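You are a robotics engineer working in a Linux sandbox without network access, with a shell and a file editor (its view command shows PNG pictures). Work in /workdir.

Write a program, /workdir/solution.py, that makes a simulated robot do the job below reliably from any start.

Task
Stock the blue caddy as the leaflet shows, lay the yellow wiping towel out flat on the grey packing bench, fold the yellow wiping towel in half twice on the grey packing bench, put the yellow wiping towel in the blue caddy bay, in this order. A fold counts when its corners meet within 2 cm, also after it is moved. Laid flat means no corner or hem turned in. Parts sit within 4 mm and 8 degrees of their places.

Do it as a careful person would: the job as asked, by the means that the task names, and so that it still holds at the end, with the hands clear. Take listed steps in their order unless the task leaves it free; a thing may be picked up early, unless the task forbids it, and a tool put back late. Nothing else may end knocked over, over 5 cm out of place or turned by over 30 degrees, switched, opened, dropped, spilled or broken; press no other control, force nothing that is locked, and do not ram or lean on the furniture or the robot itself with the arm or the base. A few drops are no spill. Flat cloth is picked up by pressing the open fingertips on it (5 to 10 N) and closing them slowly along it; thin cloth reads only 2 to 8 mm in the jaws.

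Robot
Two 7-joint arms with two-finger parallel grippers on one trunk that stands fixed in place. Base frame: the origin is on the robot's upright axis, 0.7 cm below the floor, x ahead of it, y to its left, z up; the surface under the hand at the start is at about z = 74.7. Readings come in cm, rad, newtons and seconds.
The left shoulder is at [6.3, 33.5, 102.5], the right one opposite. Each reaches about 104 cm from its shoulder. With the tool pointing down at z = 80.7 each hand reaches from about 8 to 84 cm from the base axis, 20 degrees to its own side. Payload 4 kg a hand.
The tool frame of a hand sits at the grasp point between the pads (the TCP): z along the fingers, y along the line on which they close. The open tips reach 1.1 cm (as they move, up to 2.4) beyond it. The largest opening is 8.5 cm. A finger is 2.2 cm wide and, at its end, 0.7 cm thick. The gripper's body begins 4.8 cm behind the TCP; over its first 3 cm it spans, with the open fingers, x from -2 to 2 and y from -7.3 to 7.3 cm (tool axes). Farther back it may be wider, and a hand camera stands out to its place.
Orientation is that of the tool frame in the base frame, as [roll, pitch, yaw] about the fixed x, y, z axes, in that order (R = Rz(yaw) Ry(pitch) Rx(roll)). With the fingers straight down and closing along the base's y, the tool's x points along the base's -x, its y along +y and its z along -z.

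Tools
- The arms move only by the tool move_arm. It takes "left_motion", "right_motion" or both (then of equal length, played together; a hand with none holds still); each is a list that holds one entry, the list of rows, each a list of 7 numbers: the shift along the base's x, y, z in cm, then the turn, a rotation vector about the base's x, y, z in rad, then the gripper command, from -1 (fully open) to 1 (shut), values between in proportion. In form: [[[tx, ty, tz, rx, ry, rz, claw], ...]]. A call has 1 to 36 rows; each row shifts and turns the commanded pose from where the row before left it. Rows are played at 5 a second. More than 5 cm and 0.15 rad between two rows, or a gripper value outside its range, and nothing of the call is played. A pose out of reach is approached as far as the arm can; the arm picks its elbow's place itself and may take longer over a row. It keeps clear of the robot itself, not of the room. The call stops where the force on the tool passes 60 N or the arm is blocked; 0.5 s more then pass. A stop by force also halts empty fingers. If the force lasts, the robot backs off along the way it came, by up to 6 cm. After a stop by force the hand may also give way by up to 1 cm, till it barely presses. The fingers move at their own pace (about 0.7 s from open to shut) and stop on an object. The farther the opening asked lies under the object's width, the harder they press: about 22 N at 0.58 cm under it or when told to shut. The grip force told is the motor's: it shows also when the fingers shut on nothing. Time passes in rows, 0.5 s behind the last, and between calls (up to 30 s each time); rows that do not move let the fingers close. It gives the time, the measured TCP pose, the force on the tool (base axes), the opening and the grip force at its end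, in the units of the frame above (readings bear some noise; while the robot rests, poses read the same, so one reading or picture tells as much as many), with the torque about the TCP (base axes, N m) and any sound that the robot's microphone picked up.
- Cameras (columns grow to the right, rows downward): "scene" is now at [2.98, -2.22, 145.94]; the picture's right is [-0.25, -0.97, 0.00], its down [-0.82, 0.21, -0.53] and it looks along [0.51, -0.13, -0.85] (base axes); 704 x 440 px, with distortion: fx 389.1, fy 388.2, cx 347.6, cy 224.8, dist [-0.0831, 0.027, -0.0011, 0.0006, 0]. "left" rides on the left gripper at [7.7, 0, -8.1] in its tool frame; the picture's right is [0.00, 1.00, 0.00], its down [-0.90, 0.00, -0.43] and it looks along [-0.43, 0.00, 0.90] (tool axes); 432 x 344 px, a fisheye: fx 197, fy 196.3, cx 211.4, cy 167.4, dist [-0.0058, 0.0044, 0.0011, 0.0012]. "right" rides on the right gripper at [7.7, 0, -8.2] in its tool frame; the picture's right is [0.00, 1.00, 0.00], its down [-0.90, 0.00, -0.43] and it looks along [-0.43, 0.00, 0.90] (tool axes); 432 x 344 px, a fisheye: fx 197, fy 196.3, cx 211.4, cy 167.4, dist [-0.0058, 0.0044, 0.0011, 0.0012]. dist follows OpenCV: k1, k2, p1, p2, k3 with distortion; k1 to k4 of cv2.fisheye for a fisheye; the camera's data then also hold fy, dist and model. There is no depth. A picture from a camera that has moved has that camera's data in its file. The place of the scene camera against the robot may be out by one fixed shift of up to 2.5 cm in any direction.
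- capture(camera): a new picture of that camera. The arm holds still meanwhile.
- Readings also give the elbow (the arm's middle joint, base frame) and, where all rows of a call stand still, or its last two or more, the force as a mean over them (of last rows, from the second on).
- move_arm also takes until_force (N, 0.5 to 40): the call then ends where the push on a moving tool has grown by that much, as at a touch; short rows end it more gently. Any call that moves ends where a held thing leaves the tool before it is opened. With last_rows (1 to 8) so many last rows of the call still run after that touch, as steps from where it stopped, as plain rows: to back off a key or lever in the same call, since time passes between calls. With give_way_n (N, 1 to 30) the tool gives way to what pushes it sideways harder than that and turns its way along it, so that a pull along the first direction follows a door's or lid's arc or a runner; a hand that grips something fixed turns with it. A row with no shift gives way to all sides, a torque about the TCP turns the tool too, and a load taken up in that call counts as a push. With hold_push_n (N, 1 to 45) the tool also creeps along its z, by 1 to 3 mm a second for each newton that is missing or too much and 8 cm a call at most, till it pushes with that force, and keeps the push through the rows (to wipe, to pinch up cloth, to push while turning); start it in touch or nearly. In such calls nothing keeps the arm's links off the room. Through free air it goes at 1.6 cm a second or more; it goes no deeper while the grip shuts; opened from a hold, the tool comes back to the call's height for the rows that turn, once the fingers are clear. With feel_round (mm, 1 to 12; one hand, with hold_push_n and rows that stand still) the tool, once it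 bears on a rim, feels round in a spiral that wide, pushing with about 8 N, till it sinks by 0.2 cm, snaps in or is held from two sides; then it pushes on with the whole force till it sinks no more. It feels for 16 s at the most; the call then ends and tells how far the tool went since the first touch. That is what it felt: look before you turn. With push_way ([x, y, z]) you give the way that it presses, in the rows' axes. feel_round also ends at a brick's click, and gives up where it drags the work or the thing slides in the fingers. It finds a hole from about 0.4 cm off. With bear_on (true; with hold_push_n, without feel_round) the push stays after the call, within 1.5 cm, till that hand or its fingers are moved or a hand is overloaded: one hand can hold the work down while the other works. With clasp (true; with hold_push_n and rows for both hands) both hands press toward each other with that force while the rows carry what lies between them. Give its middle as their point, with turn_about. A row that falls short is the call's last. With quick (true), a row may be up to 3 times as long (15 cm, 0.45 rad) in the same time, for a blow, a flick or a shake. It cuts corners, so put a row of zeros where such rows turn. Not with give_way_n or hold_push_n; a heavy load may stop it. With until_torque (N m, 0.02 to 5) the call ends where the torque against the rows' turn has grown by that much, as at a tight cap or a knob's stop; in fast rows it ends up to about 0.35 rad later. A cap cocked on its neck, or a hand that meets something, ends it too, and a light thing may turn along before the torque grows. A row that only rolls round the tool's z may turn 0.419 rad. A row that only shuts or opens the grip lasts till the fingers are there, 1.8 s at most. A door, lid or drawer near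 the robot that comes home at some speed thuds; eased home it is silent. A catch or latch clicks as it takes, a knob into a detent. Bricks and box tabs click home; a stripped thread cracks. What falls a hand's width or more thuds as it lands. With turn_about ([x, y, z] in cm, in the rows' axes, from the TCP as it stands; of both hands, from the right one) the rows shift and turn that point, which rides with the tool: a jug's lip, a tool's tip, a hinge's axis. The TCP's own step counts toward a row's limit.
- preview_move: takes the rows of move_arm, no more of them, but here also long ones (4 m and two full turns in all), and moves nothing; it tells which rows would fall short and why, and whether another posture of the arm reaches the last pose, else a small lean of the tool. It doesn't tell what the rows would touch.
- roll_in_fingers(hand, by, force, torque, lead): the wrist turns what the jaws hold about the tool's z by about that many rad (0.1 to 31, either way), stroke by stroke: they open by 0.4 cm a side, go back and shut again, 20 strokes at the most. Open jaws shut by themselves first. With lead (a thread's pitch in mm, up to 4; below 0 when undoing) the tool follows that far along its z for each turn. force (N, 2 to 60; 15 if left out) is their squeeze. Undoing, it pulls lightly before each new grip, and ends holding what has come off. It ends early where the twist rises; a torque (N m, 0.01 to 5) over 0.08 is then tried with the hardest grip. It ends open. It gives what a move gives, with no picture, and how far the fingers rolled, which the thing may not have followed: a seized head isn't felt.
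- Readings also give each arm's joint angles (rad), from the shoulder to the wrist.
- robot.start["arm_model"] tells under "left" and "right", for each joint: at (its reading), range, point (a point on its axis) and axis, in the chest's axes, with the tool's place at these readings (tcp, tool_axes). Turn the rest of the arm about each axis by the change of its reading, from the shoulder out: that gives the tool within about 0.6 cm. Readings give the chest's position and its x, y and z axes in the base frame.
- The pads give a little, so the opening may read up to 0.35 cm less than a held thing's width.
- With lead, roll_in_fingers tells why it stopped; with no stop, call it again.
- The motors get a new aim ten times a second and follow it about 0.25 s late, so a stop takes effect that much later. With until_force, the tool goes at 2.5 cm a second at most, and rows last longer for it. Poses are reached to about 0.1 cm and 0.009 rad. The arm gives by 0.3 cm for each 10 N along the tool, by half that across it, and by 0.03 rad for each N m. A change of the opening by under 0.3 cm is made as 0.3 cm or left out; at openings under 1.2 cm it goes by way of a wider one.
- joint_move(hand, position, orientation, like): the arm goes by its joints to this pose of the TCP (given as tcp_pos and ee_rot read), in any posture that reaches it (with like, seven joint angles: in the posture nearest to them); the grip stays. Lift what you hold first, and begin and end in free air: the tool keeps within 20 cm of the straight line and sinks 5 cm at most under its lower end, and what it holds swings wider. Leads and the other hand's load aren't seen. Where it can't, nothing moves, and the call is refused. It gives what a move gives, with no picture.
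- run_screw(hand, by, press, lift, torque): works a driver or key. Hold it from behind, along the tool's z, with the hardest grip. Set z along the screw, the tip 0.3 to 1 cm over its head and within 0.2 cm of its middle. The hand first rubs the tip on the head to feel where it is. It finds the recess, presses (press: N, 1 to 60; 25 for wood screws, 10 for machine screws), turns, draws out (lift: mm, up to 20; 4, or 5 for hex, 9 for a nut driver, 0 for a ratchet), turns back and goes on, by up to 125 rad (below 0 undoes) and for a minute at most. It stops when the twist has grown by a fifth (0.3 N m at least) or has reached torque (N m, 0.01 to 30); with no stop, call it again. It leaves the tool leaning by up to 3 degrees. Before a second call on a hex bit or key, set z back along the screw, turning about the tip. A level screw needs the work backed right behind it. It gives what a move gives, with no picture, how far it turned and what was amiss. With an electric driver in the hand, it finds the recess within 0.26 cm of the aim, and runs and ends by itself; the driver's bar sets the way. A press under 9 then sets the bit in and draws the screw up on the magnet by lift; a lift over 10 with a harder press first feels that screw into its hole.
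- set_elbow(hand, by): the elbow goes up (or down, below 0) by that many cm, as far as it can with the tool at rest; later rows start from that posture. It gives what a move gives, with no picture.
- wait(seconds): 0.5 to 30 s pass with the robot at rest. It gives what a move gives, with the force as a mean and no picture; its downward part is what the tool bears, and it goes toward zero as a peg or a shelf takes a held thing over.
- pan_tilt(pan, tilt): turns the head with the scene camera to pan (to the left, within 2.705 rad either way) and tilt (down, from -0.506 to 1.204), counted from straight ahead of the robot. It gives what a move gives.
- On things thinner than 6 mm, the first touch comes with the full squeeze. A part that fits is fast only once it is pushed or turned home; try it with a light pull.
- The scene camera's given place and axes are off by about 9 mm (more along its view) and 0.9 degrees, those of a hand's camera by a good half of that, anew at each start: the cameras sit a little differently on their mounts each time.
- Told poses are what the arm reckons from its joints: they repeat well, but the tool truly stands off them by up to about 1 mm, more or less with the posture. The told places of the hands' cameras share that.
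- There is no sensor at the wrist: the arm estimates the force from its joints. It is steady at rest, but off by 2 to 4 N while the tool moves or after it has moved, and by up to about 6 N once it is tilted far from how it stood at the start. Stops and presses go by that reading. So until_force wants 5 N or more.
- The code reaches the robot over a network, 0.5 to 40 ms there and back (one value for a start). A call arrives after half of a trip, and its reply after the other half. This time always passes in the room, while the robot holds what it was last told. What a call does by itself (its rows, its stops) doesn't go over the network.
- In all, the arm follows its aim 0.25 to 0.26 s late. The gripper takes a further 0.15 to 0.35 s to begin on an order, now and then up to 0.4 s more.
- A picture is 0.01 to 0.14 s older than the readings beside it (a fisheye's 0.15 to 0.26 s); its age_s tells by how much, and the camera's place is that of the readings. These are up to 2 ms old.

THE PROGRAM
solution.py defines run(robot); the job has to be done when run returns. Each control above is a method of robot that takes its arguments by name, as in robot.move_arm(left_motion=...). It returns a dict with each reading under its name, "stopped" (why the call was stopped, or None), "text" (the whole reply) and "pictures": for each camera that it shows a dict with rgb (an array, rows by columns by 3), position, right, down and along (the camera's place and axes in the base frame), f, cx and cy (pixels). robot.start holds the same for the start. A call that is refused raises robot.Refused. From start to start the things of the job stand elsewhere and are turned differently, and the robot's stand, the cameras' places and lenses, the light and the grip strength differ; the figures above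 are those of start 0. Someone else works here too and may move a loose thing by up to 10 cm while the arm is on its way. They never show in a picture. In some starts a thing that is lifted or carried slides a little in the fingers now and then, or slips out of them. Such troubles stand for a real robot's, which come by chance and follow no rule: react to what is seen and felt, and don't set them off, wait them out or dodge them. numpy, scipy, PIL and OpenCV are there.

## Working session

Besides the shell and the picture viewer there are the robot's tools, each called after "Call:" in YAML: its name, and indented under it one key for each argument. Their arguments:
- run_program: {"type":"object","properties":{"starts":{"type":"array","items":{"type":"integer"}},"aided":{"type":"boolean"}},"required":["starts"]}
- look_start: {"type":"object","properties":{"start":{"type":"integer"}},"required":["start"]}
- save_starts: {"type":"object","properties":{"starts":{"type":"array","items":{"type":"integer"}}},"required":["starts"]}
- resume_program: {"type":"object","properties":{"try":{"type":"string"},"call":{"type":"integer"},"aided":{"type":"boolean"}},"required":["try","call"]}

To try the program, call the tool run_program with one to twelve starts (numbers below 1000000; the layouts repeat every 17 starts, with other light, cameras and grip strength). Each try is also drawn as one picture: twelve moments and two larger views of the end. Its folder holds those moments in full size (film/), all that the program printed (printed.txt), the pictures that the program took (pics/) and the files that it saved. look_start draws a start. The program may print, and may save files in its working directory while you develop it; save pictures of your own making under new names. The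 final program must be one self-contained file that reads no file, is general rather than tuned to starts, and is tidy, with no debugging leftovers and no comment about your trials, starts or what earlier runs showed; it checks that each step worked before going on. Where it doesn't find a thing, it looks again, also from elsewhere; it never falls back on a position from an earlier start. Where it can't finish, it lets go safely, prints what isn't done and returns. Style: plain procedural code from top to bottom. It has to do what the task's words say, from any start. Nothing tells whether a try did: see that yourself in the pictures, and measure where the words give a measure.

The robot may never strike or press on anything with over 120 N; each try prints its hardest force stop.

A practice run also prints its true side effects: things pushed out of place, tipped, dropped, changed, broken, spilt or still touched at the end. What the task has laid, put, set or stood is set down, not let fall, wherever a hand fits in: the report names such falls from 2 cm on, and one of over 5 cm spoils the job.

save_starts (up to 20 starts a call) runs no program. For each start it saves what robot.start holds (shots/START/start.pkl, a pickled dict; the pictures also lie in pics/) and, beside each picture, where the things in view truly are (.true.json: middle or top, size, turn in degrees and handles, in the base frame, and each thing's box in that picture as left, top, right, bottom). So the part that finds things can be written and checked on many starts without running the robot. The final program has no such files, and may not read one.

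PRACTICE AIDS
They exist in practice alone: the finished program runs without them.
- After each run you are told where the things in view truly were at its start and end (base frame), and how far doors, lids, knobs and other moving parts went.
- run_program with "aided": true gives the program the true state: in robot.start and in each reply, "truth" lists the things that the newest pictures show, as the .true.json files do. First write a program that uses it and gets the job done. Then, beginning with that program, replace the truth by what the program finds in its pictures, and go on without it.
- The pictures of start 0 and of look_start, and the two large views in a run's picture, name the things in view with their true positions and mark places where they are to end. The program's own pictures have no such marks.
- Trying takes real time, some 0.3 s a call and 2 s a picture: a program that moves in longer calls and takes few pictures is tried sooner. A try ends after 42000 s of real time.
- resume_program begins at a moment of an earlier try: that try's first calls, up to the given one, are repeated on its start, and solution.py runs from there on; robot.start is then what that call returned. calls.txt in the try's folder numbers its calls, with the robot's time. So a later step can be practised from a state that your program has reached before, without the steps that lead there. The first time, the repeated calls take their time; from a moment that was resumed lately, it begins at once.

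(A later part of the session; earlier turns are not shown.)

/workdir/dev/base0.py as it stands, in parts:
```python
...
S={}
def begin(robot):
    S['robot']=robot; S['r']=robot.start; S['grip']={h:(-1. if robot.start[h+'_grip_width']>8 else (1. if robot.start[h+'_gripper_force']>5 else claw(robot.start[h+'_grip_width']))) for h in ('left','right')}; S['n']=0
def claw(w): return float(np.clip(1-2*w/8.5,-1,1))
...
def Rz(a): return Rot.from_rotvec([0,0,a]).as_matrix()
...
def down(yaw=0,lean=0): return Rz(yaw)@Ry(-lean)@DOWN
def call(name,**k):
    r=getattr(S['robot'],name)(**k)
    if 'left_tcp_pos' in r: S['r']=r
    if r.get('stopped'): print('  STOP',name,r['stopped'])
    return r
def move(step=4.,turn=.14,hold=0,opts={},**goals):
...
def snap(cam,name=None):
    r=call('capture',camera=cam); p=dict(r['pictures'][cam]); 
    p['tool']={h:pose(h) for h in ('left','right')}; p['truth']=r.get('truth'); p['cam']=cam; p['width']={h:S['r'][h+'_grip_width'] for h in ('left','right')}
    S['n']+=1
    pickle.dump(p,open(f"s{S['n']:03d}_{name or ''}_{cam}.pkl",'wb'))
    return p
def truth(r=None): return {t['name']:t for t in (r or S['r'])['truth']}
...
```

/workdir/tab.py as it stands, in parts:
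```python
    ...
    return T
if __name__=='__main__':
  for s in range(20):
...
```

```bash
cd /workdir; ls runs runs/002_start14 runs/002_start14/pics | head -100 | tr '\n' ' '; cut -c1-260 runs/002_start14/printed.txt | head -90; head -5 runs/002_start14/calls.txt
```

```text
runs: 002_start14  runs/002_start14: calls.txt film film.png pics printed.txt s001_caddy_left.pkl s002_caddy_left.pkl s003_caddy_left.pkl s004_caddy_left.pkl s005_caddy_left.pkl s006_caddy_left.pkl s007_caddy_left.pkl s008_caddy_left.pkl s009_leaf_left.pkl s010_leaf_left.pkl s011_leaf_left.pkl s012_leaf_left.pkl s013_leaf_left.pkl s014_items_left.pkl s015_items_left.pkl s016_items_left.pkl s017_items_left.pkl s018__scene.pkl solution.py  runs/002_start14/pics: 000_left.json 000_left.png 000_right.json 000_right.png 000_scene.json 000_scene.png 002_left.json 002_left.png 003_left.json 003_left.png 005_left.json 005_left.png 007_left.json 007_left.png 010_left.json 010_left.png 012_left.json 012_left.png 014_left.json 014_left.png 017_left.json 017_left.png 019_left.json 019_left.png 023_left.json 023_left.png 025_left.json 025_left.png 027_left.json 027_left.png 029_left.json 029_left.png 032_left.json 032_left.png 035_left.json 035_left.png 037_left.json 037_left.png 039_left.json 039_left.png 042_left.json 042_left.png 044_scene.json 044_scene.png /workdir/runs/002_start14 ['.link', 'solution.py', 'printed.txt', 'pics'] 3.13.15 (main, Aug  5 2026, 12:25:43) [GCC 15.3.0] 2
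time_s: 1.9
left_tcp_pos: [52.82, 26.9, 95.64]
left_ee_rot: [3.136, -0.002, -3.006]
left_wrist_force: [0.7, 0.9, 1.1]
left_torque: [0.03, 0.02, -0.14]
left_grip_width: 8.52
left_gripper_force: 0.1
left_joint angles: [0.686, 0.572, 0.892, 1.571, -0.461, 1.223, -2.99]
left_elbow: [24.49, 18.87, 137.58]
right_tcp_pos: [37.58, 2.17, 104.71]
right_ee_rot: [3.14, 0.0, 3.141]
right_wrist_force: [0.3, -0.1, 0.3]
right_torque: [0.02, 0.1, -0.01]
right_grip_width: 8.52
right_gripper_force: 0.0
right_joint angles: [0.838, 0.398, 0.003, 1.353, -0.002, 1.391, 2.307]
right_elbow: [17.29, -21.19, 141.31]
left joints allow a turn about the tool's z of: [6.283, -0.349]
chest position: [0.0, 0.0, 102.47]
chest axes: [[1.0, 0.0, 0.0], [0.0, 1.0, 0.0], [0.0, 0.0, 1.0]]
head pan, tilt: [-0.115, 1.038] ['stopped', 'text', 'time_s', 'left_tcp_pos', 'left_ee_rot', 'left_wrist_force', 'left_torque', 'left_grip_width', 'left_gripper_force', 'left_joint angles', 'left_elbow', 'right_tcp_pos', 'right_ee_rot', 'right_wrist_force', 'r
taken ['stopped', 'text', 'taken', 'truth', 'pictures'] 1.779775619506836
 3.5 [54.73, 27.21, 82.52] [-3.135, -0.197, -3.002] F [1.6, -0.1, 0.2] w 8.52 0.1 elb [35.41, 18.2, 128.71]
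 4.7 [52.14, 31.77, 82.69] [3.138, -0.3, -2.997] F [0.3, -1.3, -0.2] w 8.52 0.0 elb [37.0, 20.7, 128.11]
 6.1 [53.47, 21.91, 82.51] [3.138, -0.302, -2.998] F [-0.6, 0.5, -0.9] w 8.52 0.1 elb [35.8, 16.01, 126.91]
 7.4 [53.34, 22.97, 82.8] [3.114, -0.242, -2.758] F [-0.5, 0.1, 0.0] w 8.52 0.1 elb [34.61, 12.0, 125.09]
 10.4 [52.78, 26.93, 83.56] [3.14, 0.003, 2.086] F [-1.2, -0.4, 1.1] w 8.52 0.0 elb [29.6, 18.3, 134.09]
 13.0 [42.9, 25.48, 85.63] [-3.14, -0.004, -3.004] F [-0.2, -0.2, 0.4] w 8.52 0.1 elb [21.71, 12.2, 135.59]
 14.6 [42.87, 25.49, 98.57] [3.142, -0.295, -3.0] F [0.2, -0.1, 0.9] w 8.52 0.1 elb [23.7, 15.1, 136.21]
 18.2 [74.08, 48.02, 91.55] [-3.141, 0.55, -3.002] F [1.6, 0.9, 0.0] w 8.52 0.0 elb [36.51, 26.88, 130.8]
 19.6 [75.23, 40.14, 91.61] [3.14, 0.552, -3.004] F [0.7, -0.1, 0.1] w 8.52 0.0 elb [35.3, 21.69, 130.49]
 20.9 [76.41, 31.22, 87.54] [3.14, 0.552, -3.004] F [0.7, -0.3, 0.8] w 8.52 0.0 elb [35.19, 16.21, 127.7]
 22.1 [76.44, 31.29, 80.65] [3.14, 0.552, -3.002] F [0.9, -0.7, 0.3] w 8.52 0.0 elb [37.7, 16.72, 125.0]
 23.4 [75.43, 38.09, 80.65] [-3.136, 0.55, -2.997] F [1.0, -1.4, -1.3] w 8.52 0.0 elb [38.81, 22.3, 126.5]
 26.7 [66.55, 33.11, 98.53] [-3.092, 0.223, -2.561] F [0.7, -0.5, 0.7] w 8.52 0.1 elb [35.3, 11.81, 124.09]
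 27.5 [66.56, 33.11, 98.53] [-3.092, 0.223, -2.561] F [0.7, -0.5, 0.7] w 8.52 0.0 elb [35.3, 11.81, 124.09]
 28.2 [66.55, 33.11, 98.53] [-3.092, 0.223, -2.561] F [0.8, -0.5, 0.7] w 8.52 0.1 elb [35.3, 11.81, 124.09]
 29.0 [66.55, 33.11, 98.53] [-3.092, 0.223, -2.561] F [0.7, -0.5, 0.7] w 8.52 0.2 elb [35.3, 11.81, 124.09]
time_s: 30.6
left_tcp_pos: [66.56, 33.11, 98.53]
left_ee_rot: [-3.092, 0.223, -2.561]
left_wrist_force: [0.7, -0.5, 0.7]
left_torque: [0.11, 0.14, 0.09]
left_grip_width: 8.52
left_gripper_force: 0.1
left_joint angles: [0.66, 1.016, 1.581, 1.272, -1.105, 1.517, -3.06]
left_elbow: [35.3, 11.81, 124.09]
right_tcp_pos: [37.59, 2.17, 104.71]
right_ee_rot: [3.14, 0.0, 3.141]
right_wrist_force: [-0.4, 0.6, 0.0]
right_torque: [-0.12, -0.02, 0.08]
right_grip_width: 8.52
right_gripper_force: 0.1
right_joint angles: [0.836, 0.398, 0.002, 1.353, -0.002, 1.389, 2.306]
right_elbow: [17.31, -21.3, 141.28]
chest position: [0.0, 0.0, 102.47]
chest axes: [[1.0, 0.0, 0.0], [0.0, 1.0, 0.0], [0.0, 0.0, 1.0]]
head pan, tilt: [0.7, 0.901] []
{'stopped': None, 'text': 'left hand would fall short: row 1, 2 (row 1: the arm would meet the other arm; short by 59.8 cm and 0.0 rad; no clear posture reaches the last pose from here)', 'left hand would fall short': 'row 1, 2 (row 1: the arm would meet the o
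1 1.9 s move_arm
2 2.0 s capture
3 2.0 s capture
4 3.5 s move_arm
5 3.6 s capture
```

View /workdir/runs/002_start14/film.png

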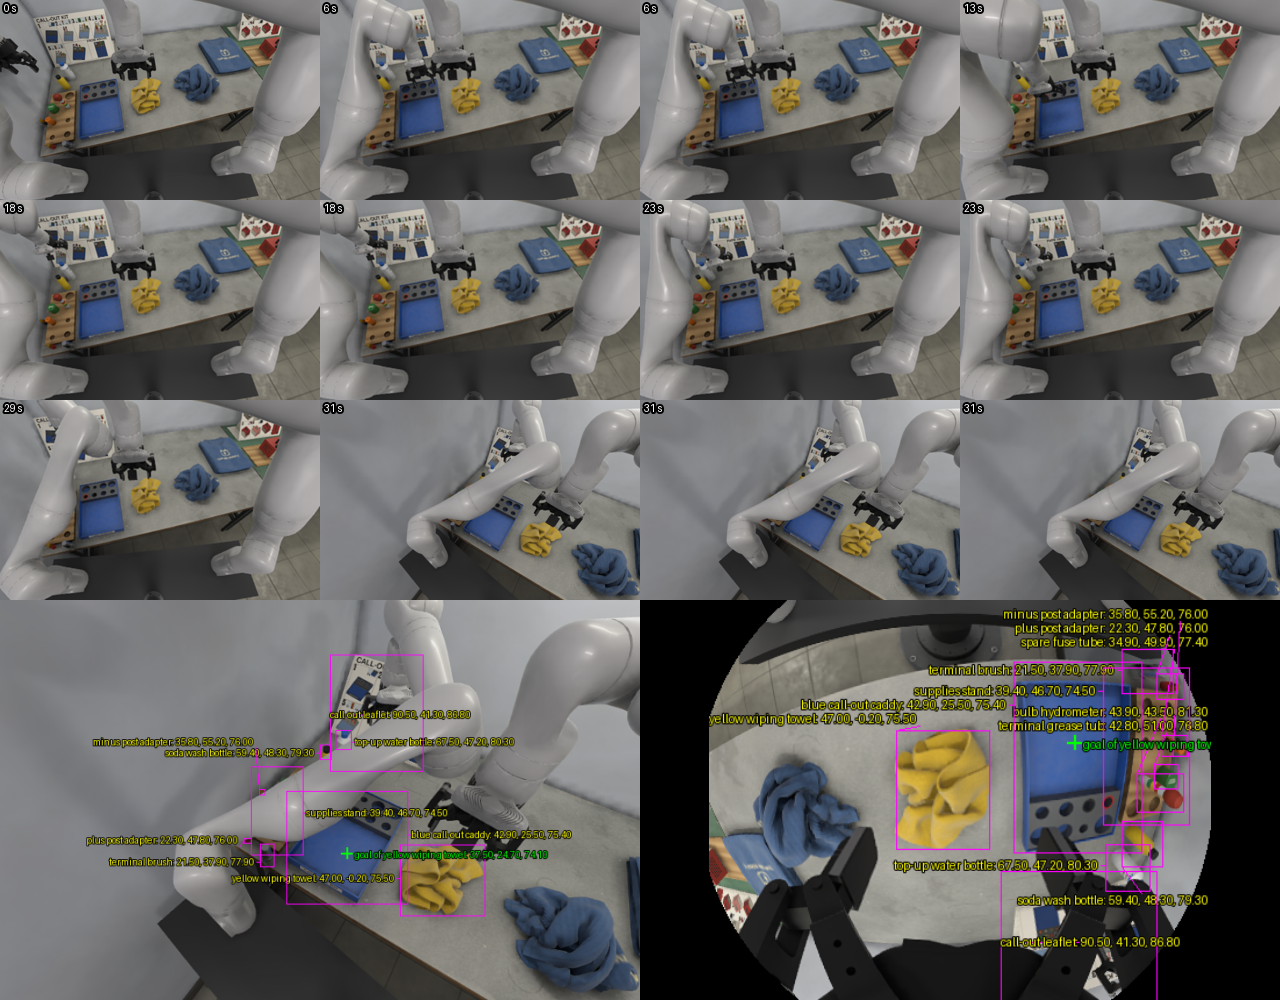

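```bash
cd /workdir; cat > dev/mont.py <<'E'
import sys,pickle,cv2,numpy as np,glob
def load(f):
    return pickle.load(open(f,'rb'))['rgb'][:,:,::-1].copy() if f.endswith('pkl') else cv2.imread(f)
def mont(ims,cols,out='v/a.png'):
    h=max(i.shape[0] for i in ims); w=max(i.shape[1] for i in ims)
    ims=[cv2.copyMakeBorder(i,0,h-i.shape[0],0,w-i.shape[1],0) for i in ims]
    while len(ims)%cols: ims.append(np.zeros_like(ims[0]))
    cv2.imwrite(out,np.vstack([np.hstack(ims[i:i+cols]) for i in range(0,len(ims),cols)]))
if __name__=='__main__':
    cols=int(sys.argv[1]); sc=float(sys.argv[2]); ims=[]
    for f in sys.argv[3:]:
        im=load(f)
        if im.shape[1]==432: im=im[::-1,::-1].copy()
        im=cv2.resize(im,None,fx=sc,fy=sc,interpolation=cv2.INTER_CUBIC if sc>1 else cv2.INTER_AREA)
        cv2.putText(im,f.split('/')[-1][:-4],(3,14),0,.45,(0,255,255),1); ims.append(im)
    mont(ims,cols)
E
python3 dev/mont.py 2 1.8 runs/002_start14/s0{09,11,12,13}*
```

```text
(no output)
```

View /workdir/v/a.png

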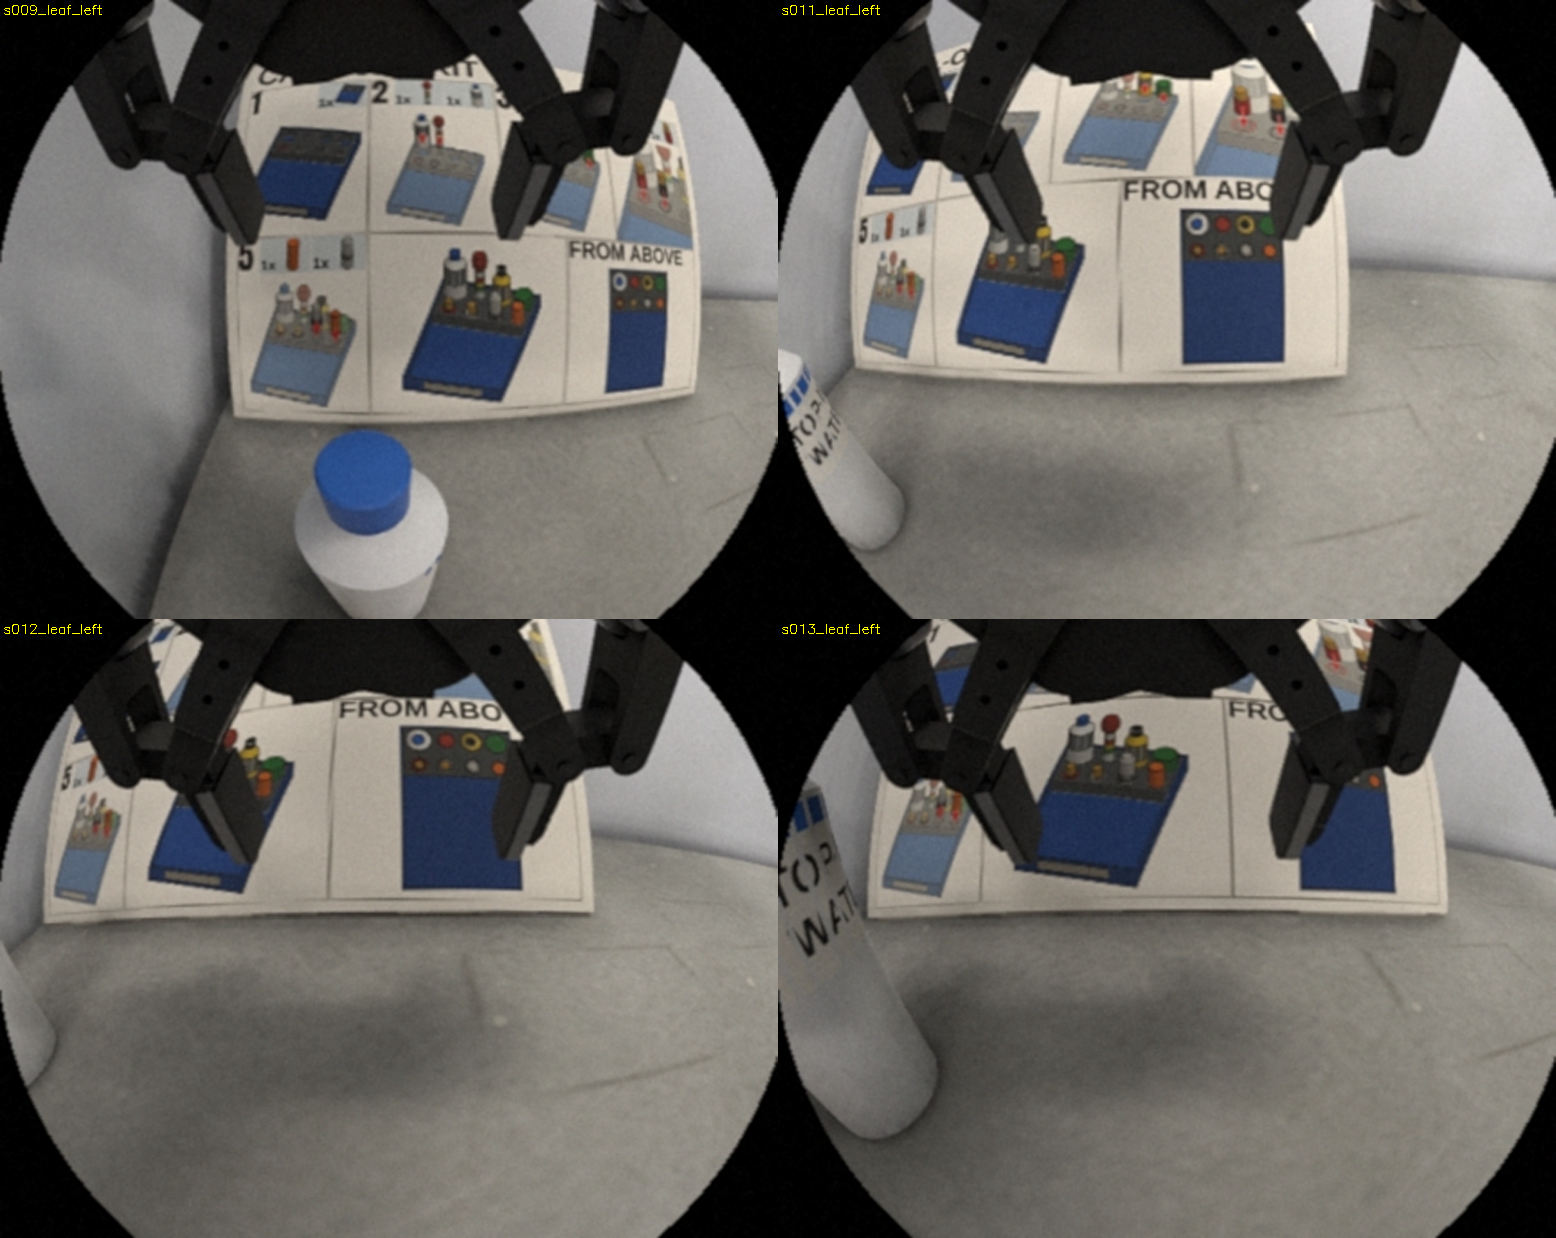

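```bash
cd /workdir; python3 dev/mont.py 2 1.6 runs/002_start14/s00{1,2,6,8}*
```

```text
(no output)
```

View /workdir/v/a.png

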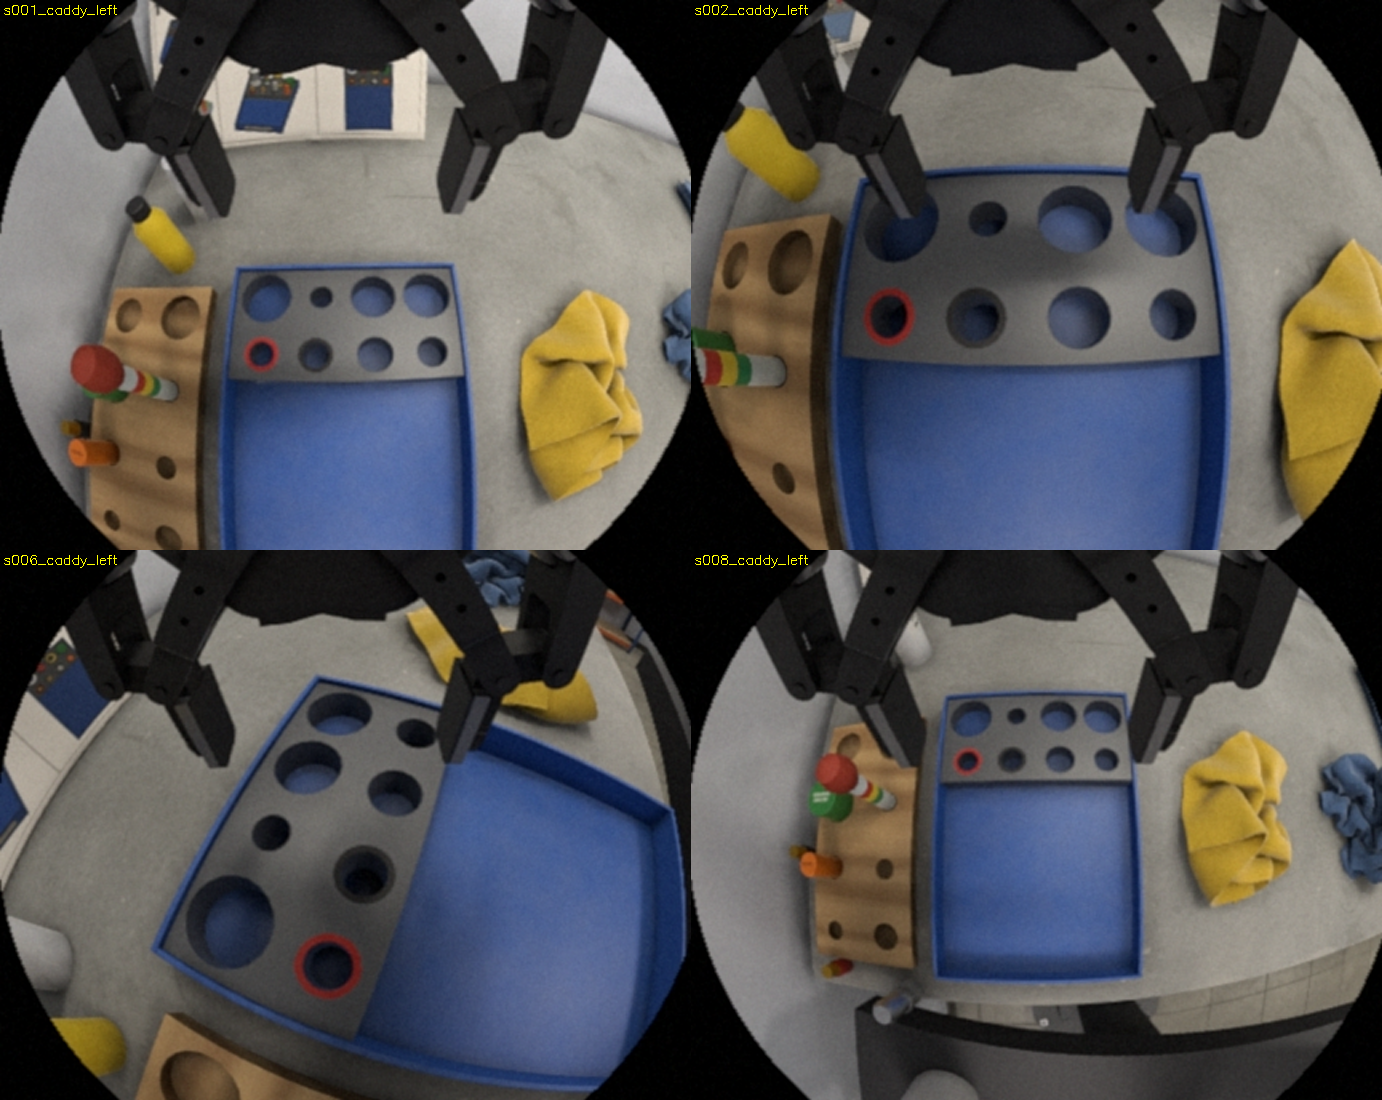

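```bash
cd /workdir; cat >> dev/base0.py <<'E'
def frame():
    T=truth(S['robot'].start); c=T['blue call-out caddy']; a=np.radians(c['yaw']+90); o=np.array([*c['centre'][:2],c['foot_top_z'][0]])
    S['a']=a; S['o']=o
def W(x,y,z): return S['o']+Rz(S['a'])@np.array([x,y,z])
def L(p): return Rz(-S['a'])@(np.array(p)-S['o'])
def D(yaw,lean=0): return down(S['a']+np.radians(yaw),np.radians(lean))
def ext(w): return 2.4-5.715+np.sqrt(5.715**2-(w/2-.5)**2)
def tw(tag='',cam='scene'):
    p=snap(cam,tag); t={t['name']:t for t in p['truth']}.get('yellow wiping towel')
    if t is None: print(tag,'no towel'); return
    c=np.array([L(q) for q in t['own_corners']]); print(tag,c.round(1).tolist(),'open',t['lies_open'],'top',round(t['top_z']-S['o'][2],1),{k:v for k,v in t.items() if k not in('name','centre','corners','top_z','own_corners','lies_open','box')}); return c
def sh(tag=''):
    for h in ('left','right'):
        r=S['r']; print('  ',tag,h,r['time_s'],L(r[h+'_tcp_pos']).round(2),'F',r[h+'_wrist_force'],'w',r[h+'_grip_width'],r[h+'_gripper_force'],'q',r[h+'_joint angles'])
E
cat > dev/e2.py <<'E'
def run(robot):
    begin(robot); frame(); t=time.time()
    c=tw('start')
    move(left=(W(0,10,28),D(-90),claw(4)),right=(W(4,-27,14),D(0,-20),-1),hold=1); tw('top','right')
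    move(right=(W(4,-27,14),D(90,-20),-1),hold=1); tw('top','right')
    C,Dd=c[2],c[3]
    move(left=(W(C[0]+1,C[1]-1,12),D(-90,15),claw(4)),right=(W(Dd[0]-.5,Dd[1]+1.5,12),D(90,15),claw(4)),hold=1); sh(); tw('over','left'); tw('over','right')
    move(left=(W(C[0]+1,C[1]-1,1.5),None,None),step=.5,opts=dict(until_force=6)); sh('touch')
    move(right=(W(Dd[0]-.5,Dd[1]+1.5,1.5),None,None),step=.5,opts=dict(until_force=6)); sh('touch')
    tw('touch','left'); tw('touch','right')
    move(left=[(None,None,claw(w)) for w in (3.3,2.6,2,1.3,0)],right=[(None,None,claw(w)) for w in (3.3,2.6,2,1.3,0)],hold=2); sh('shut')
    tw('shut','left'); tw('shut','right')
    move(left=(W(-5,-20,36),None,None),right=(W(-5,-36,36),None,None),step=3,hold=2); sh('up'); tw('up')
    for d in (10,12,13,14):
        move(left=(W(-5,-28+d,36),None,None),right=(W(-5,-28-d,36),None,None),step=1,hold=2); sh('spread'); tw('spread')
    tw('spread','left'); tw('spread','right')
    print(time.time()-t)
E
cat dev/base0.py dev/e2.py > solution.py
```

```text
(no output)
```

Call:
run_program:
  starts: [0]
  aided: true

```text
start 0: the program ran to its end; ended at 33 s after 28 calls; force stops 0; side effects: wiping towel is still touched; picture: runs/003_start0/film.png
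truly, at the start (base frame, cm): soda wash bottle middle [64.7, 42.7, 81.0], turned -95.0 degrees; top-up water bottle middle [63.9, 35.1, 82.0], turned -95.0 degrees; terminal grease tub middle [56.7, 43.4, 77.9], turned -95.0 degrees; bulb hydrometer middle [34.7, 41.7, 81.9], turned 45.0 degrees; spare fuse tube middle [71.1, 35.2, 78.1], turned 46.0 degrees; plus post adapter middle [72.3, 40.0, 77.1], turned 159.0 degrees; minus post adapter middle [34.4, 47.9, 77.1], turned 95.0 degrees; terminal brush middle [77.8, 42.0, 79.0], turned -149.0 degrees; yellow wiping towel middle [48.9, -7.4, 76.6], its own corners [[46.9, -11.0, 75.0], [39.0, -5.2, 75.0], [46.3, 1.5, 77.0], [56.8, -20.0, 75.0]], 30% lying open; grey packing bench top [66.8, -20.2, 74.7], turned -95.0 degrees; blue caddy bay top [45.4, 19.1, 75.2], turned -95.0 degrees; supplies stand middle [52.4, 40.0, 75.7], turned -95.0 degrees; blue call-out caddy middle [50.9, 18.6, 76.5], turned -95.0 degrees; blue work t-shirt middle [46.6, -39.7, 78.8], its own corners (two of the hem, then the upper outer ends) [[52.2, -26.7, 74.9], [48.4, -39.9, 74.8], [39.7, -30.5, 75.0], [55.0, -33.5, 74.8]], the middle of its top edge [44.4, -53.5, 75.6], 13% lying open
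truly, at the end (base frame, cm): soda wash bottle middle [64.7, 42.7, 81.0], turned -95.0 degrees; top-up water bottle middle [63.9, 35.1, 82.0], turned -95.0 degrees; terminal grease tub middle [56.7, 43.4, 77.9], turned -95.0 degrees; bulb hydrometer middle [34.7, 41.7, 81.9], turned 45.0 degrees; spare fuse tube middle [71.1, 35.2, 78.1], turned 46.0 degrees; plus post adapter middle [72.3, 40.0, 77.1], turned 159.0 degrees; minus post adapter middle [34.4, 47.9, 77.1], turned 95.0 degrees; terminal brush middle [77.8, 42.0, 79.0], turned -149.0 degrees; yellow wiping towel middle [43.7, -0.9, 99.9], its own corners [[38.7, -4.6, 85.3], [40.2, 5.4, 95.6], [44.8, 4.6, 110.2], [46.7, -5.1, 83.2]], 12% lying open; grey packing bench top [66.8, -20.2, 74.7], turned -95.0 degrees; blue caddy bay top [45.4, 19.1, 75.2], turned -95.0 degrees; blue work t-shirt middle [46.6, -39.7, 78.8], its own corners (two of the hem, then the upper outer ends) [[52.2, -26.7, 74.9], [48.4, -39.9, 74.8], [39.7, -30.5, 75.0], [55.0, -33.5, 74.8]], the middle of its top edge [44.4, -53.5, 75.6], 13% lying open; blue call-out caddy middle [50.9, 18.6, 76.5], turned -95.0 degrees
] F [1.6, 0.1, 6.3] w 0.93 20.4 q [0.826, 0.817, 0.356, 1.637, -0.513, 0.733, -1.681]
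   shut right 26.0 [  5.84 -31.57   9.52] F [-0.1, -0.8, 0.2] w 0.0 18.1 q [-0.049, 1.508, -1.826, 1.326, 1.552, 2.042, 3.058]
shut [[-1.4, -29.8, 0.3], [-9.8, -24.9, 0.3], [-1.6, -16.6, 2.3], [9.8, -37.4, 0.3]] open 0.28 top 6.9 {}
shut [[-1.4, -29.8, 0.3], [-9.8, -24.9, 0.3], [-1.6, -16.6, 2.3], [9.8, -37.4, 0.3]] open 0.28 top 6.9 {}
   up left 28.9 [ -4.88 -19.78  32.92] F [0.0, -0.1, 0.3] w 0.88 20.1 q [0.963, 0.463, 0.497, 1.204, -0.295, 1.492, -1.981]
   up right 28.9 [ -3.91 -35.47  33.04] F [-0.4, -1.1, -1.0] w 0.0 17.7 q [-0.159, 0.904, -1.712, 1.304, 0.922, 2.053, 3.061]
up [[-9.5, -28.8, 7.9], [-9.3, -18.5, 18.1], [-4.7, -18.6, 32.8], [-2.2, -28.8, 5.9]] open 0.12 top 34.7 {}
   spread left 29.8 [ -4.88 -19.02  34.19] F [1.3, -0.7, 0.6] w 0.88 20.2 q [0.953, 0.45, 0.499, 1.183, -0.291, 1.524, -1.976]
   spread right 29.8 [ -4.22 -36.    33.52] F [1.9, -1.0, 0.3] w 0.0 18.1 q [-0.182, 0.894, -1.728, 1.314, 0.911, 2.053, 3.063]
spread [[-10.2, -27.3, 9.2], [-9.5, -17.2, 19.6], [-4.8, -17.9, 34.1], [-1.9, -26.7, 6.9]] open 0.13 top 36.0 {}
   spread left 30.7 [ -4.9  -17.81  34.88] F [0.7, -0.8, -0.3] w 0.88 21.2 q [0.939, 0.431, 0.503, 1.19, -0.284, 1.536, -1.958]
   spread right 30.7 [ -4.48 -36.84  33.94] F [1.0, 1.2, -0.7] w 0.0 17.4 q [-0.208, 0.881, -1.74, 1.328, 0.901, 2.053, 3.058]
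spread [[-10.4, -26.2, 9.9], [-9.3, -16.2, 20.2], [-4.8, -16.7, 34.8], [-2.2, -26.2, 7.7]] open 0.12 top 36.7 {}
   spread left 31.6 [ -4.94 -16.68  35.33] F [0.1, -0.4, -0.1] w 0.88 20.1 q [0.925, 0.414, 0.506, 1.201, -0.279, 1.543, -1.941]
   spread right 31.6 [ -4.73 -37.64  34.25] F [0.4, -0.8, 1.5] w 0.0 17.5 q [-0.23, 0.874, -1.754, 1.342, 0.892, 2.056, 3.061]
spread [[-9.9, -25.3, 10.4], [-9.5, -15.3, 20.6], [-4.9, -15.6, 35.3], [-2.1, -25.3, 8.2]] open 0.12 top 37.1 {}
   spread left 32.5 [ -4.97 -15.61  35.61] F [0.4, -0.7, 0.3] w 0.88 20.4 q [0.913, 0.4, 0.508, 1.213, -0.274, 1.545, -1.923]
   spread right 32.5 [ -4.9  -38.47  34.49] F [1.4, 0.2, 0.9] w 0.0 17.5 q [-0.264, 0.866, -1.77, 1.361, 0.885, 2.051, 3.061]
spread [[-10.1, -24.0, 10.6], [-9.6, -14.0, 20.9], [-4.9, -14.5, 35.5], [-2.1, -23.8, 8.5]] open 0.12 top 37.4 {}
spread [[-10.1, -24.1, 10.6], [-9.5, -14.1, 20.9], [-4.9, -14.5, 35.5], [-2.1, -23.9, 8.5]] open 0.12 top 37.4 {}
spread [[-10.1, -24.1, 10.6], [-9.5, -14.1, 20.9], [-4.9, -14.5, 35.5], [-2.1, -23.9, 8.5]] open 0.12 top 37.4 {}
66.25508785247803
```

```bash
cd /workdir; cat > dev/kin0.py <<'E'
def turn(v): return cv2.Rodrigues(np.asarray(v,float))[0]
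def rotvec(R): return Rot.from_matrix(R).as_rotvec()
def arm_frames(hand,q):
    m=S['model'][hand]; R=np.eye(3); t=np.array(S['chest'],float); pts=[]; axes=[]
    for point,axis,at,angle in zip(np.array(m['point']),np.array(m['axis']),m['at'],q):
        pts.append(R@point+t); axes.append(R@axis)
        Ri=turn(axis/np.linalg.norm(axis)*(angle-at)); t=R@(point-Ri@point)+t; R=R@Ri
    return R@m['tcp']+t,R@np.array(m['tool_axes']).T,np.array(pts),np.array(axes)
def solve_arm(hand,q,p,R,free=(0,1,2,3,4,5,6),rounds=30):
    q=np.array(q,float); free=list(free)
    for _ in range(rounds):
        p0,R0,pts,axes=arm_frames(hand,q)
        e=np.r_[(p-p0)/40,rotvec(R@R0.T)]
        if np.linalg.norm(e)<1e-3: break
        J=np.vstack([np.cross(axes,p0-pts).T/40,axes.T])[:,free]
        d=J.T@np.linalg.solve(J@J.T+.002*np.eye(6),e)
        q[free]+=d/max(1,np.abs(d).max()/.5)
    return q,np.linalg.norm(e)*40
def posture(hand,p,R,swivel=0.):
    m=S['model'][hand]; sh=np.array(m['point'][1]); w=p-31*R[:,2]
    q=np.array([np.arctan2(w[1]-sh[1],w[0]-sh[0])*np.sign(m['axis'][0][2]),.5,swivel,1.5,0,1.1,0])
    _,R0,_,axes=arm_frames(hand,q); x=R0.T@R[:,0]
    q[6]=np.arctan2(x[1],x[0])*np.sign(axes[6]@R0[:,2])
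    q,e=solve_arm(hand,q,p,R,(0,1,3,4,5,6))
    q[6]=(q[6]+np.pi)%(2*np.pi)-np.pi
    return q,e
def jmove(hand,p,R,swivel=0.):
    q,e=posture(hand,p,R,swivel)
    return call('joint_move',hand=hand,position=list(map(float,p)),orientation=Rot.from_matrix(R).as_euler('xyz').tolist(),like=q.tolist())
def setup(robot,s=None):
    import builtins
    f=open('log.txt','w'); globals()['print']=lambda *a:builtins.print(*a,file=f,flush=True)
    begin(robot)
    if 'arm_model' in robot.start and robot.start['time_s']<.1:
        frame(); S['model']=robot.start['arm_model']; S['chest']=robot.start['chest position']
        pickle.dump({k:S[k] for k in ('a','o','model','chest')},open('frame.pkl','wb'))
    else: S.update(pickle.load(open(f'/workdir/runs/{s}/frame.pkl','rb')))
E
cat dev/base0.py dev/kin0.py > dev/lib0.py
cat > t.py <<'E'
import sys; sys.path.insert(0,'dev')
from lib0 import *
for s in range(17):
    d=pickle.load(open(f'shots/{s}/start.pkl','rb')); print(s,d['left_joint angles'],d['right_joint angles'])
S['model']=d['arm_model']; S['chest']=d['chest position']
e=pickle.load(open(f'shots/10/start.pkl','rb'))
for h in ('left','right'):
    print(arm_frames(h,e[h+'_joint angles'])[0],e[h+'_tcp_pos'])
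    for y in (90,180,-90): print(posture(h,np.array([50,0,80.]),down(np.radians(y))))
E
python3 t.py; python3 dev/mont.py 3 1.2 runs/003_start0/s00{2,4,6,8}* runs/003_start0/s01{5,6}*
```

```text
0 [0.557, 0.457, 1.007, 1.457, -0.387, 1.436, -2.69] [0.079, 0.377, -0.621, 1.428, 0.22, 1.405, 2.438]
1 [0.424, 0.445, 0.721, 1.52, -0.3, 1.29, -2.81] [-0.066, 0.307, -0.698, 1.424, 0.197, 1.48, 2.515]
2 [0.052, 0.374, 0.602, 1.44, -0.211, 1.389, -2.587] [0.394, 0.449, -0.318, 1.379, 0.14, 1.335, 2.426]
3 [-0.133, 0.497, -0.726, 1.342, 0.325, 1.424, 2.559] [0.033, 0.353, -0.66, 1.37, 0.213, 1.491, 2.466]
4 [0.436, 0.541, 0.972, 1.508, -0.452, 1.335, -2.564] [0.375, 0.407, -0.311, 1.306, 0.122, 1.447, 2.463]
5 [0.07, 0.236, 0.595, 1.545, -0.131, 1.401, -2.606] [0.848, 0.401, 0.017, 1.384, -0.007, 1.356, 2.313]
6 [-0.093, 0.504, 0.625, 1.435, -0.297, 1.299, -2.403] [0.784, 0.365, -0.033, 1.405, 0.012, 1.372, 2.325]
7 [-0.304, 0.435, -0.754, 1.543, 0.305, 1.285, 2.653] [0.157, 0.4, -0.557, 1.417, 0.211, 1.384, 2.424]
8 [-0.661, 0.29, -0.927, 1.55, 0.234, 1.417, 2.862] [0.276, 0.442, -0.463, 1.407, 0.202, 1.34, 2.4]
9 [0.225, 0.232, 0.667, 1.501, -0.143, 1.459, -2.697] [0.138, 0.613, -0.567, 1.241, 0.319, 1.374, 2.457]
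10 [0.445, 0.264, 1.009, 1.504, -0.223, 1.494, -2.576] [0.887, 0.447, 0.002, 1.206, -0.002, 1.489, 2.257]
11 [0.504, 0.424, 0.974, 1.6, -0.36, 1.311, -2.62] [0.773, 0.356, -0.031, 1.442, 0.012, 1.344, 2.335]
12 [0.328, 0.525, 0.958, 1.435, -0.429, 1.401, -2.505] [0.798, 0.386, 0.0, 1.529, 0.0, 1.229, 2.344]
13 [-0.218, 0.112, 0.424, 1.616, -0.047, 1.424, -2.498] [0.881, 0.438, 0.007, 1.239, -0.003, 1.464, 2.267]
14 [0.112, 0.518, 0.822, 1.463, -0.38, 1.328, -2.405] [0.838, 0.398, 0.003, 1.353, -0.002, 1.389, 2.307]
15 [-0.23, 0.545, -0.831, 1.487, 0.41, 1.292, 2.499] [0.017, 0.379, -0.674, 1.492, 0.237, 1.354, 2.433]
16 [0.677, 0.482, 1.087, 1.478, -0.428, 1.438, -2.721] [0.768, 0.361, -0.009, 1.573, 0.003, 1.206, 2.365]
[ 43.61180345  45.07191173 109.52724628] [43.59, 45.02, 109.52]
(array([6.41042068e-01, 8.23599052e-01, 0.00000000e+00, 1.44190478e+00,
       1.52790743e-04, 8.75986845e-01, 9.29538992e-01]), np.float64(0.0012744184073638358))
(array([ 6.41045945e-01,  8.23635611e-01,  0.00000000e+00,  1.44182150e+00,
        1.52796790e-04,  8.76033113e-01, -6.41261215e-01]), np.float64(0.0012748133172946377))
(array([ 6.41009845e-01,  8.23639441e-01,  0.00000000e+00,  1.44181277e+00,
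        1.53376064e-04,  8.76038007e-01, -2.21202181e+00]), np.float64(0.0012748627076560675))
[ 37.18906212   5.4565288  106.88744019] [37.23, 5.44, 106.9]
(array([ 6.40923202e-01,  8.23053997e-01,  0.00000000e+00,  1.44293160e+00,
        2.84930998e-05,  8.75588640e-01, -2.21160343e+00]), np.float64(0.0012655174607200347))
(array([ 6.40857729e-01,  8.23102215e-01,  0.00000000e+00,  1.44282176e+00,
        2.85378201e-05,  8.75650184e-01, -6.40741668e-01]), np.float64(0.0012660752062586943))
(array([6.40905527e-01, 8.23168604e-01, 0.00000000e+00, 1.44267053e+00,
       2.84285206e-05, 8.75734984e-01, 9.30006931e-01]), np.float64(0.0012667166306802211))
```

View /workdir/v/a.png

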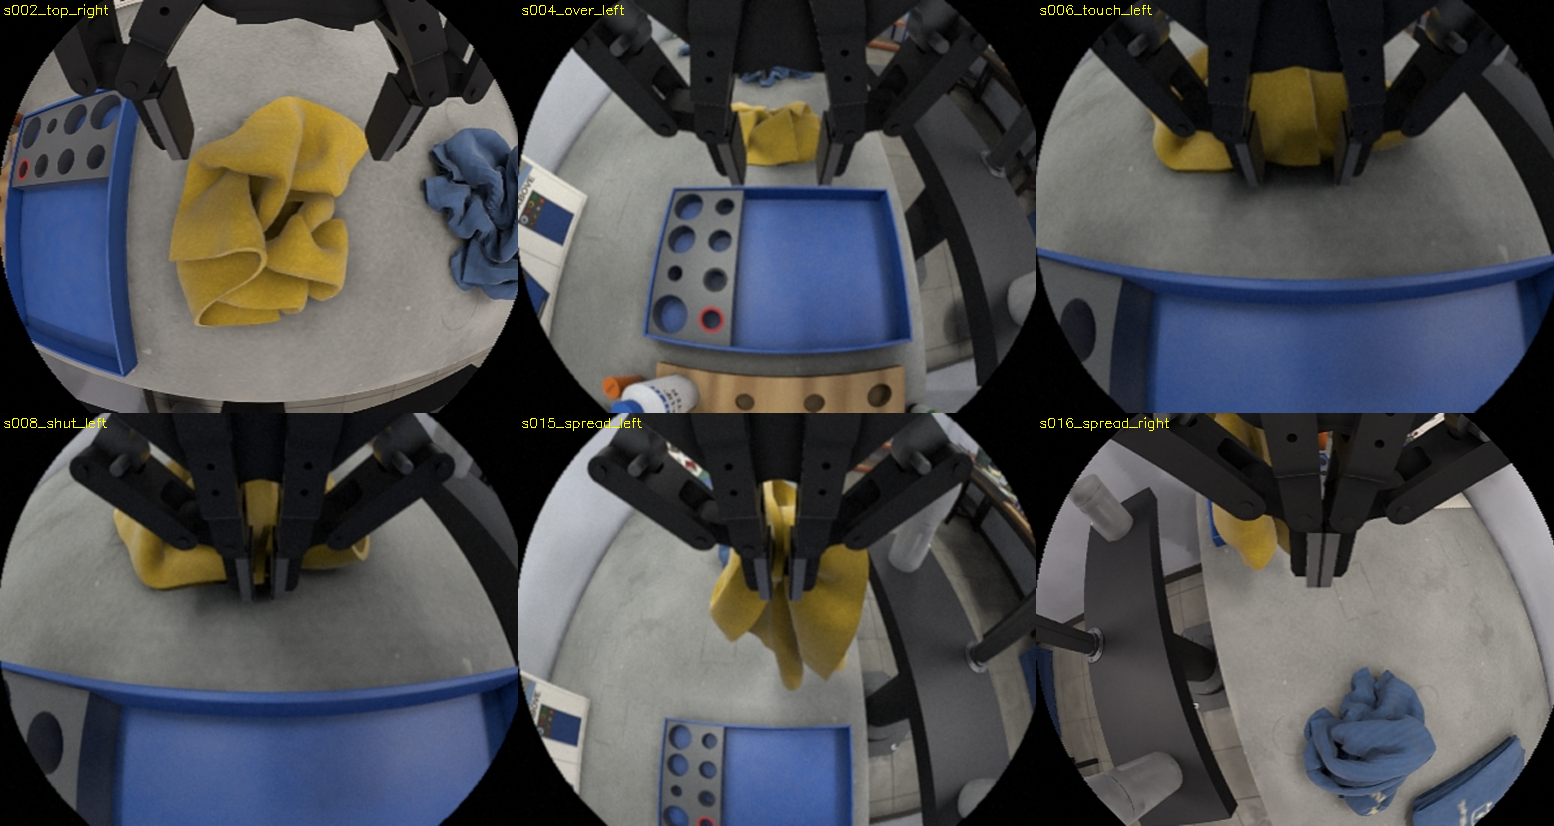

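```bash
cd /workdir; cat > dev/e3.py <<'E'
def run(robot):
    setup(robot); t=time.time()
    c=tw('start')
    jmove('left',W(-5,5,32),D(-90,40)); sh()
    jmove('right',W(5,-36,28),D(120,0)); sh()
    Dd=c[3]
    move(right=(W(Dd[0]-.0,Dd[1]+1.2,8),D(90,10),claw(4)),hold=1); sh(); tw('over','right')
    move(right=(W(Dd[0]-.0,Dd[1]+1.2,1.5),None,None),step=.5,opts=dict(until_force=6)); sh('touch')
    tw('touch','right')
    move(right=[(None,None,claw(w)) for w in (3.3,2.6,2,1.3,0)],hold=2); sh('shut')
    tw('shut','right')
    move(right=[(W(4,-30,25),D(90,0),None),(W(-2,-28,46),D(90,0),None)],step=3,hold=5); sh('up'); tw('up')
    move(left=(W(-2,-8,24),D(-90,45),-1),hold=1);sh()
    for y in (90,120,150,180,210,240,270,300):
        move(right=(None,D(y),None),hold=3); tw(f'y{y}','left')
    tw('up2')
    print(time.time()-t)
E
cat dev/lib0.py dev/e3.py > solution.py
```

```text
(no output)
```

Call:
run_program:
  starts: [0]
  aided: true

```text
start 0: the program ran to its end; ended at 47 s after 29 calls; force stops 0; side effects: wiping towel is still touched; picture: runs/004_start0/film.png
truly, at the start (base frame, cm): soda wash bottle middle [64.7, 42.7, 81.0], turned -95.0 degrees; top-up water bottle middle [63.9, 35.1, 82.0], turned -95.0 degrees; terminal grease tub middle [56.7, 43.4, 77.9], turned -95.0 degrees; bulb hydrometer middle [34.7, 41.7, 81.9], turned 45.0 degrees; spare fuse tube middle [71.1, 35.2, 78.1], turned 46.0 degrees; plus post adapter middle [72.3, 40.0, 77.1], turned 159.0 degrees; minus post adapter middle [34.4, 47.9, 77.1], turned 95.0 degrees; terminal brush middle [77.8, 42.0, 79.0], turned -149.0 degrees; yellow wiping towel middle [48.9, -7.4, 76.6], its own corners [[46.9, -11.0, 75.0], [39.0, -5.2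, 75.0], [46.3, 1.5, 77.0], [56.8, -20.0, 75.0]], 30% lying open; grey packing bench top [66.8, -20.2, 74.7], turned -95.0 degrees; blue caddy bay top [45.4, 19.1, 75.2], turned -95.0 degrees; supplies stand middle [52.4, 40.0, 75.7], turned -95.0 degrees; blue call-out caddy middle [50.9, 18.6, 76.5], turned -95.0 degrees; blue work t-shirt middle [46.6, -39.7, 78.8], its own corners (two of the hem, then the upper outer ends) [[52.2, -26.7, 74.9], [48.4, -39.9, 74.8], [39.7, -30.5, 75.0], [55.0, -33.5, 74.8]], the middle of its top edge [44.4, -53.5, 75.6], 13% lying open
truly, at the end (base frame, cm): soda wash bottle middle [64.7, 42.7, 81.0], turned -95.0 degrees; top-up water bottle middle [63.9, 35.1, 82.0], turned -95.0 degrees; terminal grease tub middle [56.7, 43.4, 77.9], turned -95.0 degrees; bulb hydrometer middle [34.7, 41.7, 81.9], turned 45.0 degrees; spare fuse tube middle [71.1, 35.2, 78.1], turned 46.0 degrees; plus post adapter middle [72.3, 40.0, 77.1], turned 159.0 degrees; minus post adapter middle [34.4, 47.9, 77.1], turned 95.0 degrees; terminal brush middle [77.8, 42.0, 79.0], turned -149.0 degrees; yellow wiping towel middle [45.6, -8.5, 93.1], its own corners [[47.2, -12.2, 86.8], [48.8, -11.7, 75.1], [40.2, -2.9, 87.6], [45.9, -7.9, 119.4]], 12% lying open; grey packing bench top [66.8, -20.2, 74.7], turned -95.0 degrees; blue caddy bay top [45.4, 19.1, 75.2], turned -95.0 degrees; blue call-out caddy middle [50.9, 18.6, 76.5], turned -95.0 degrees; supplies stand middle [52.4, 40.0, 75.7], turned -95.0 degrees
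```

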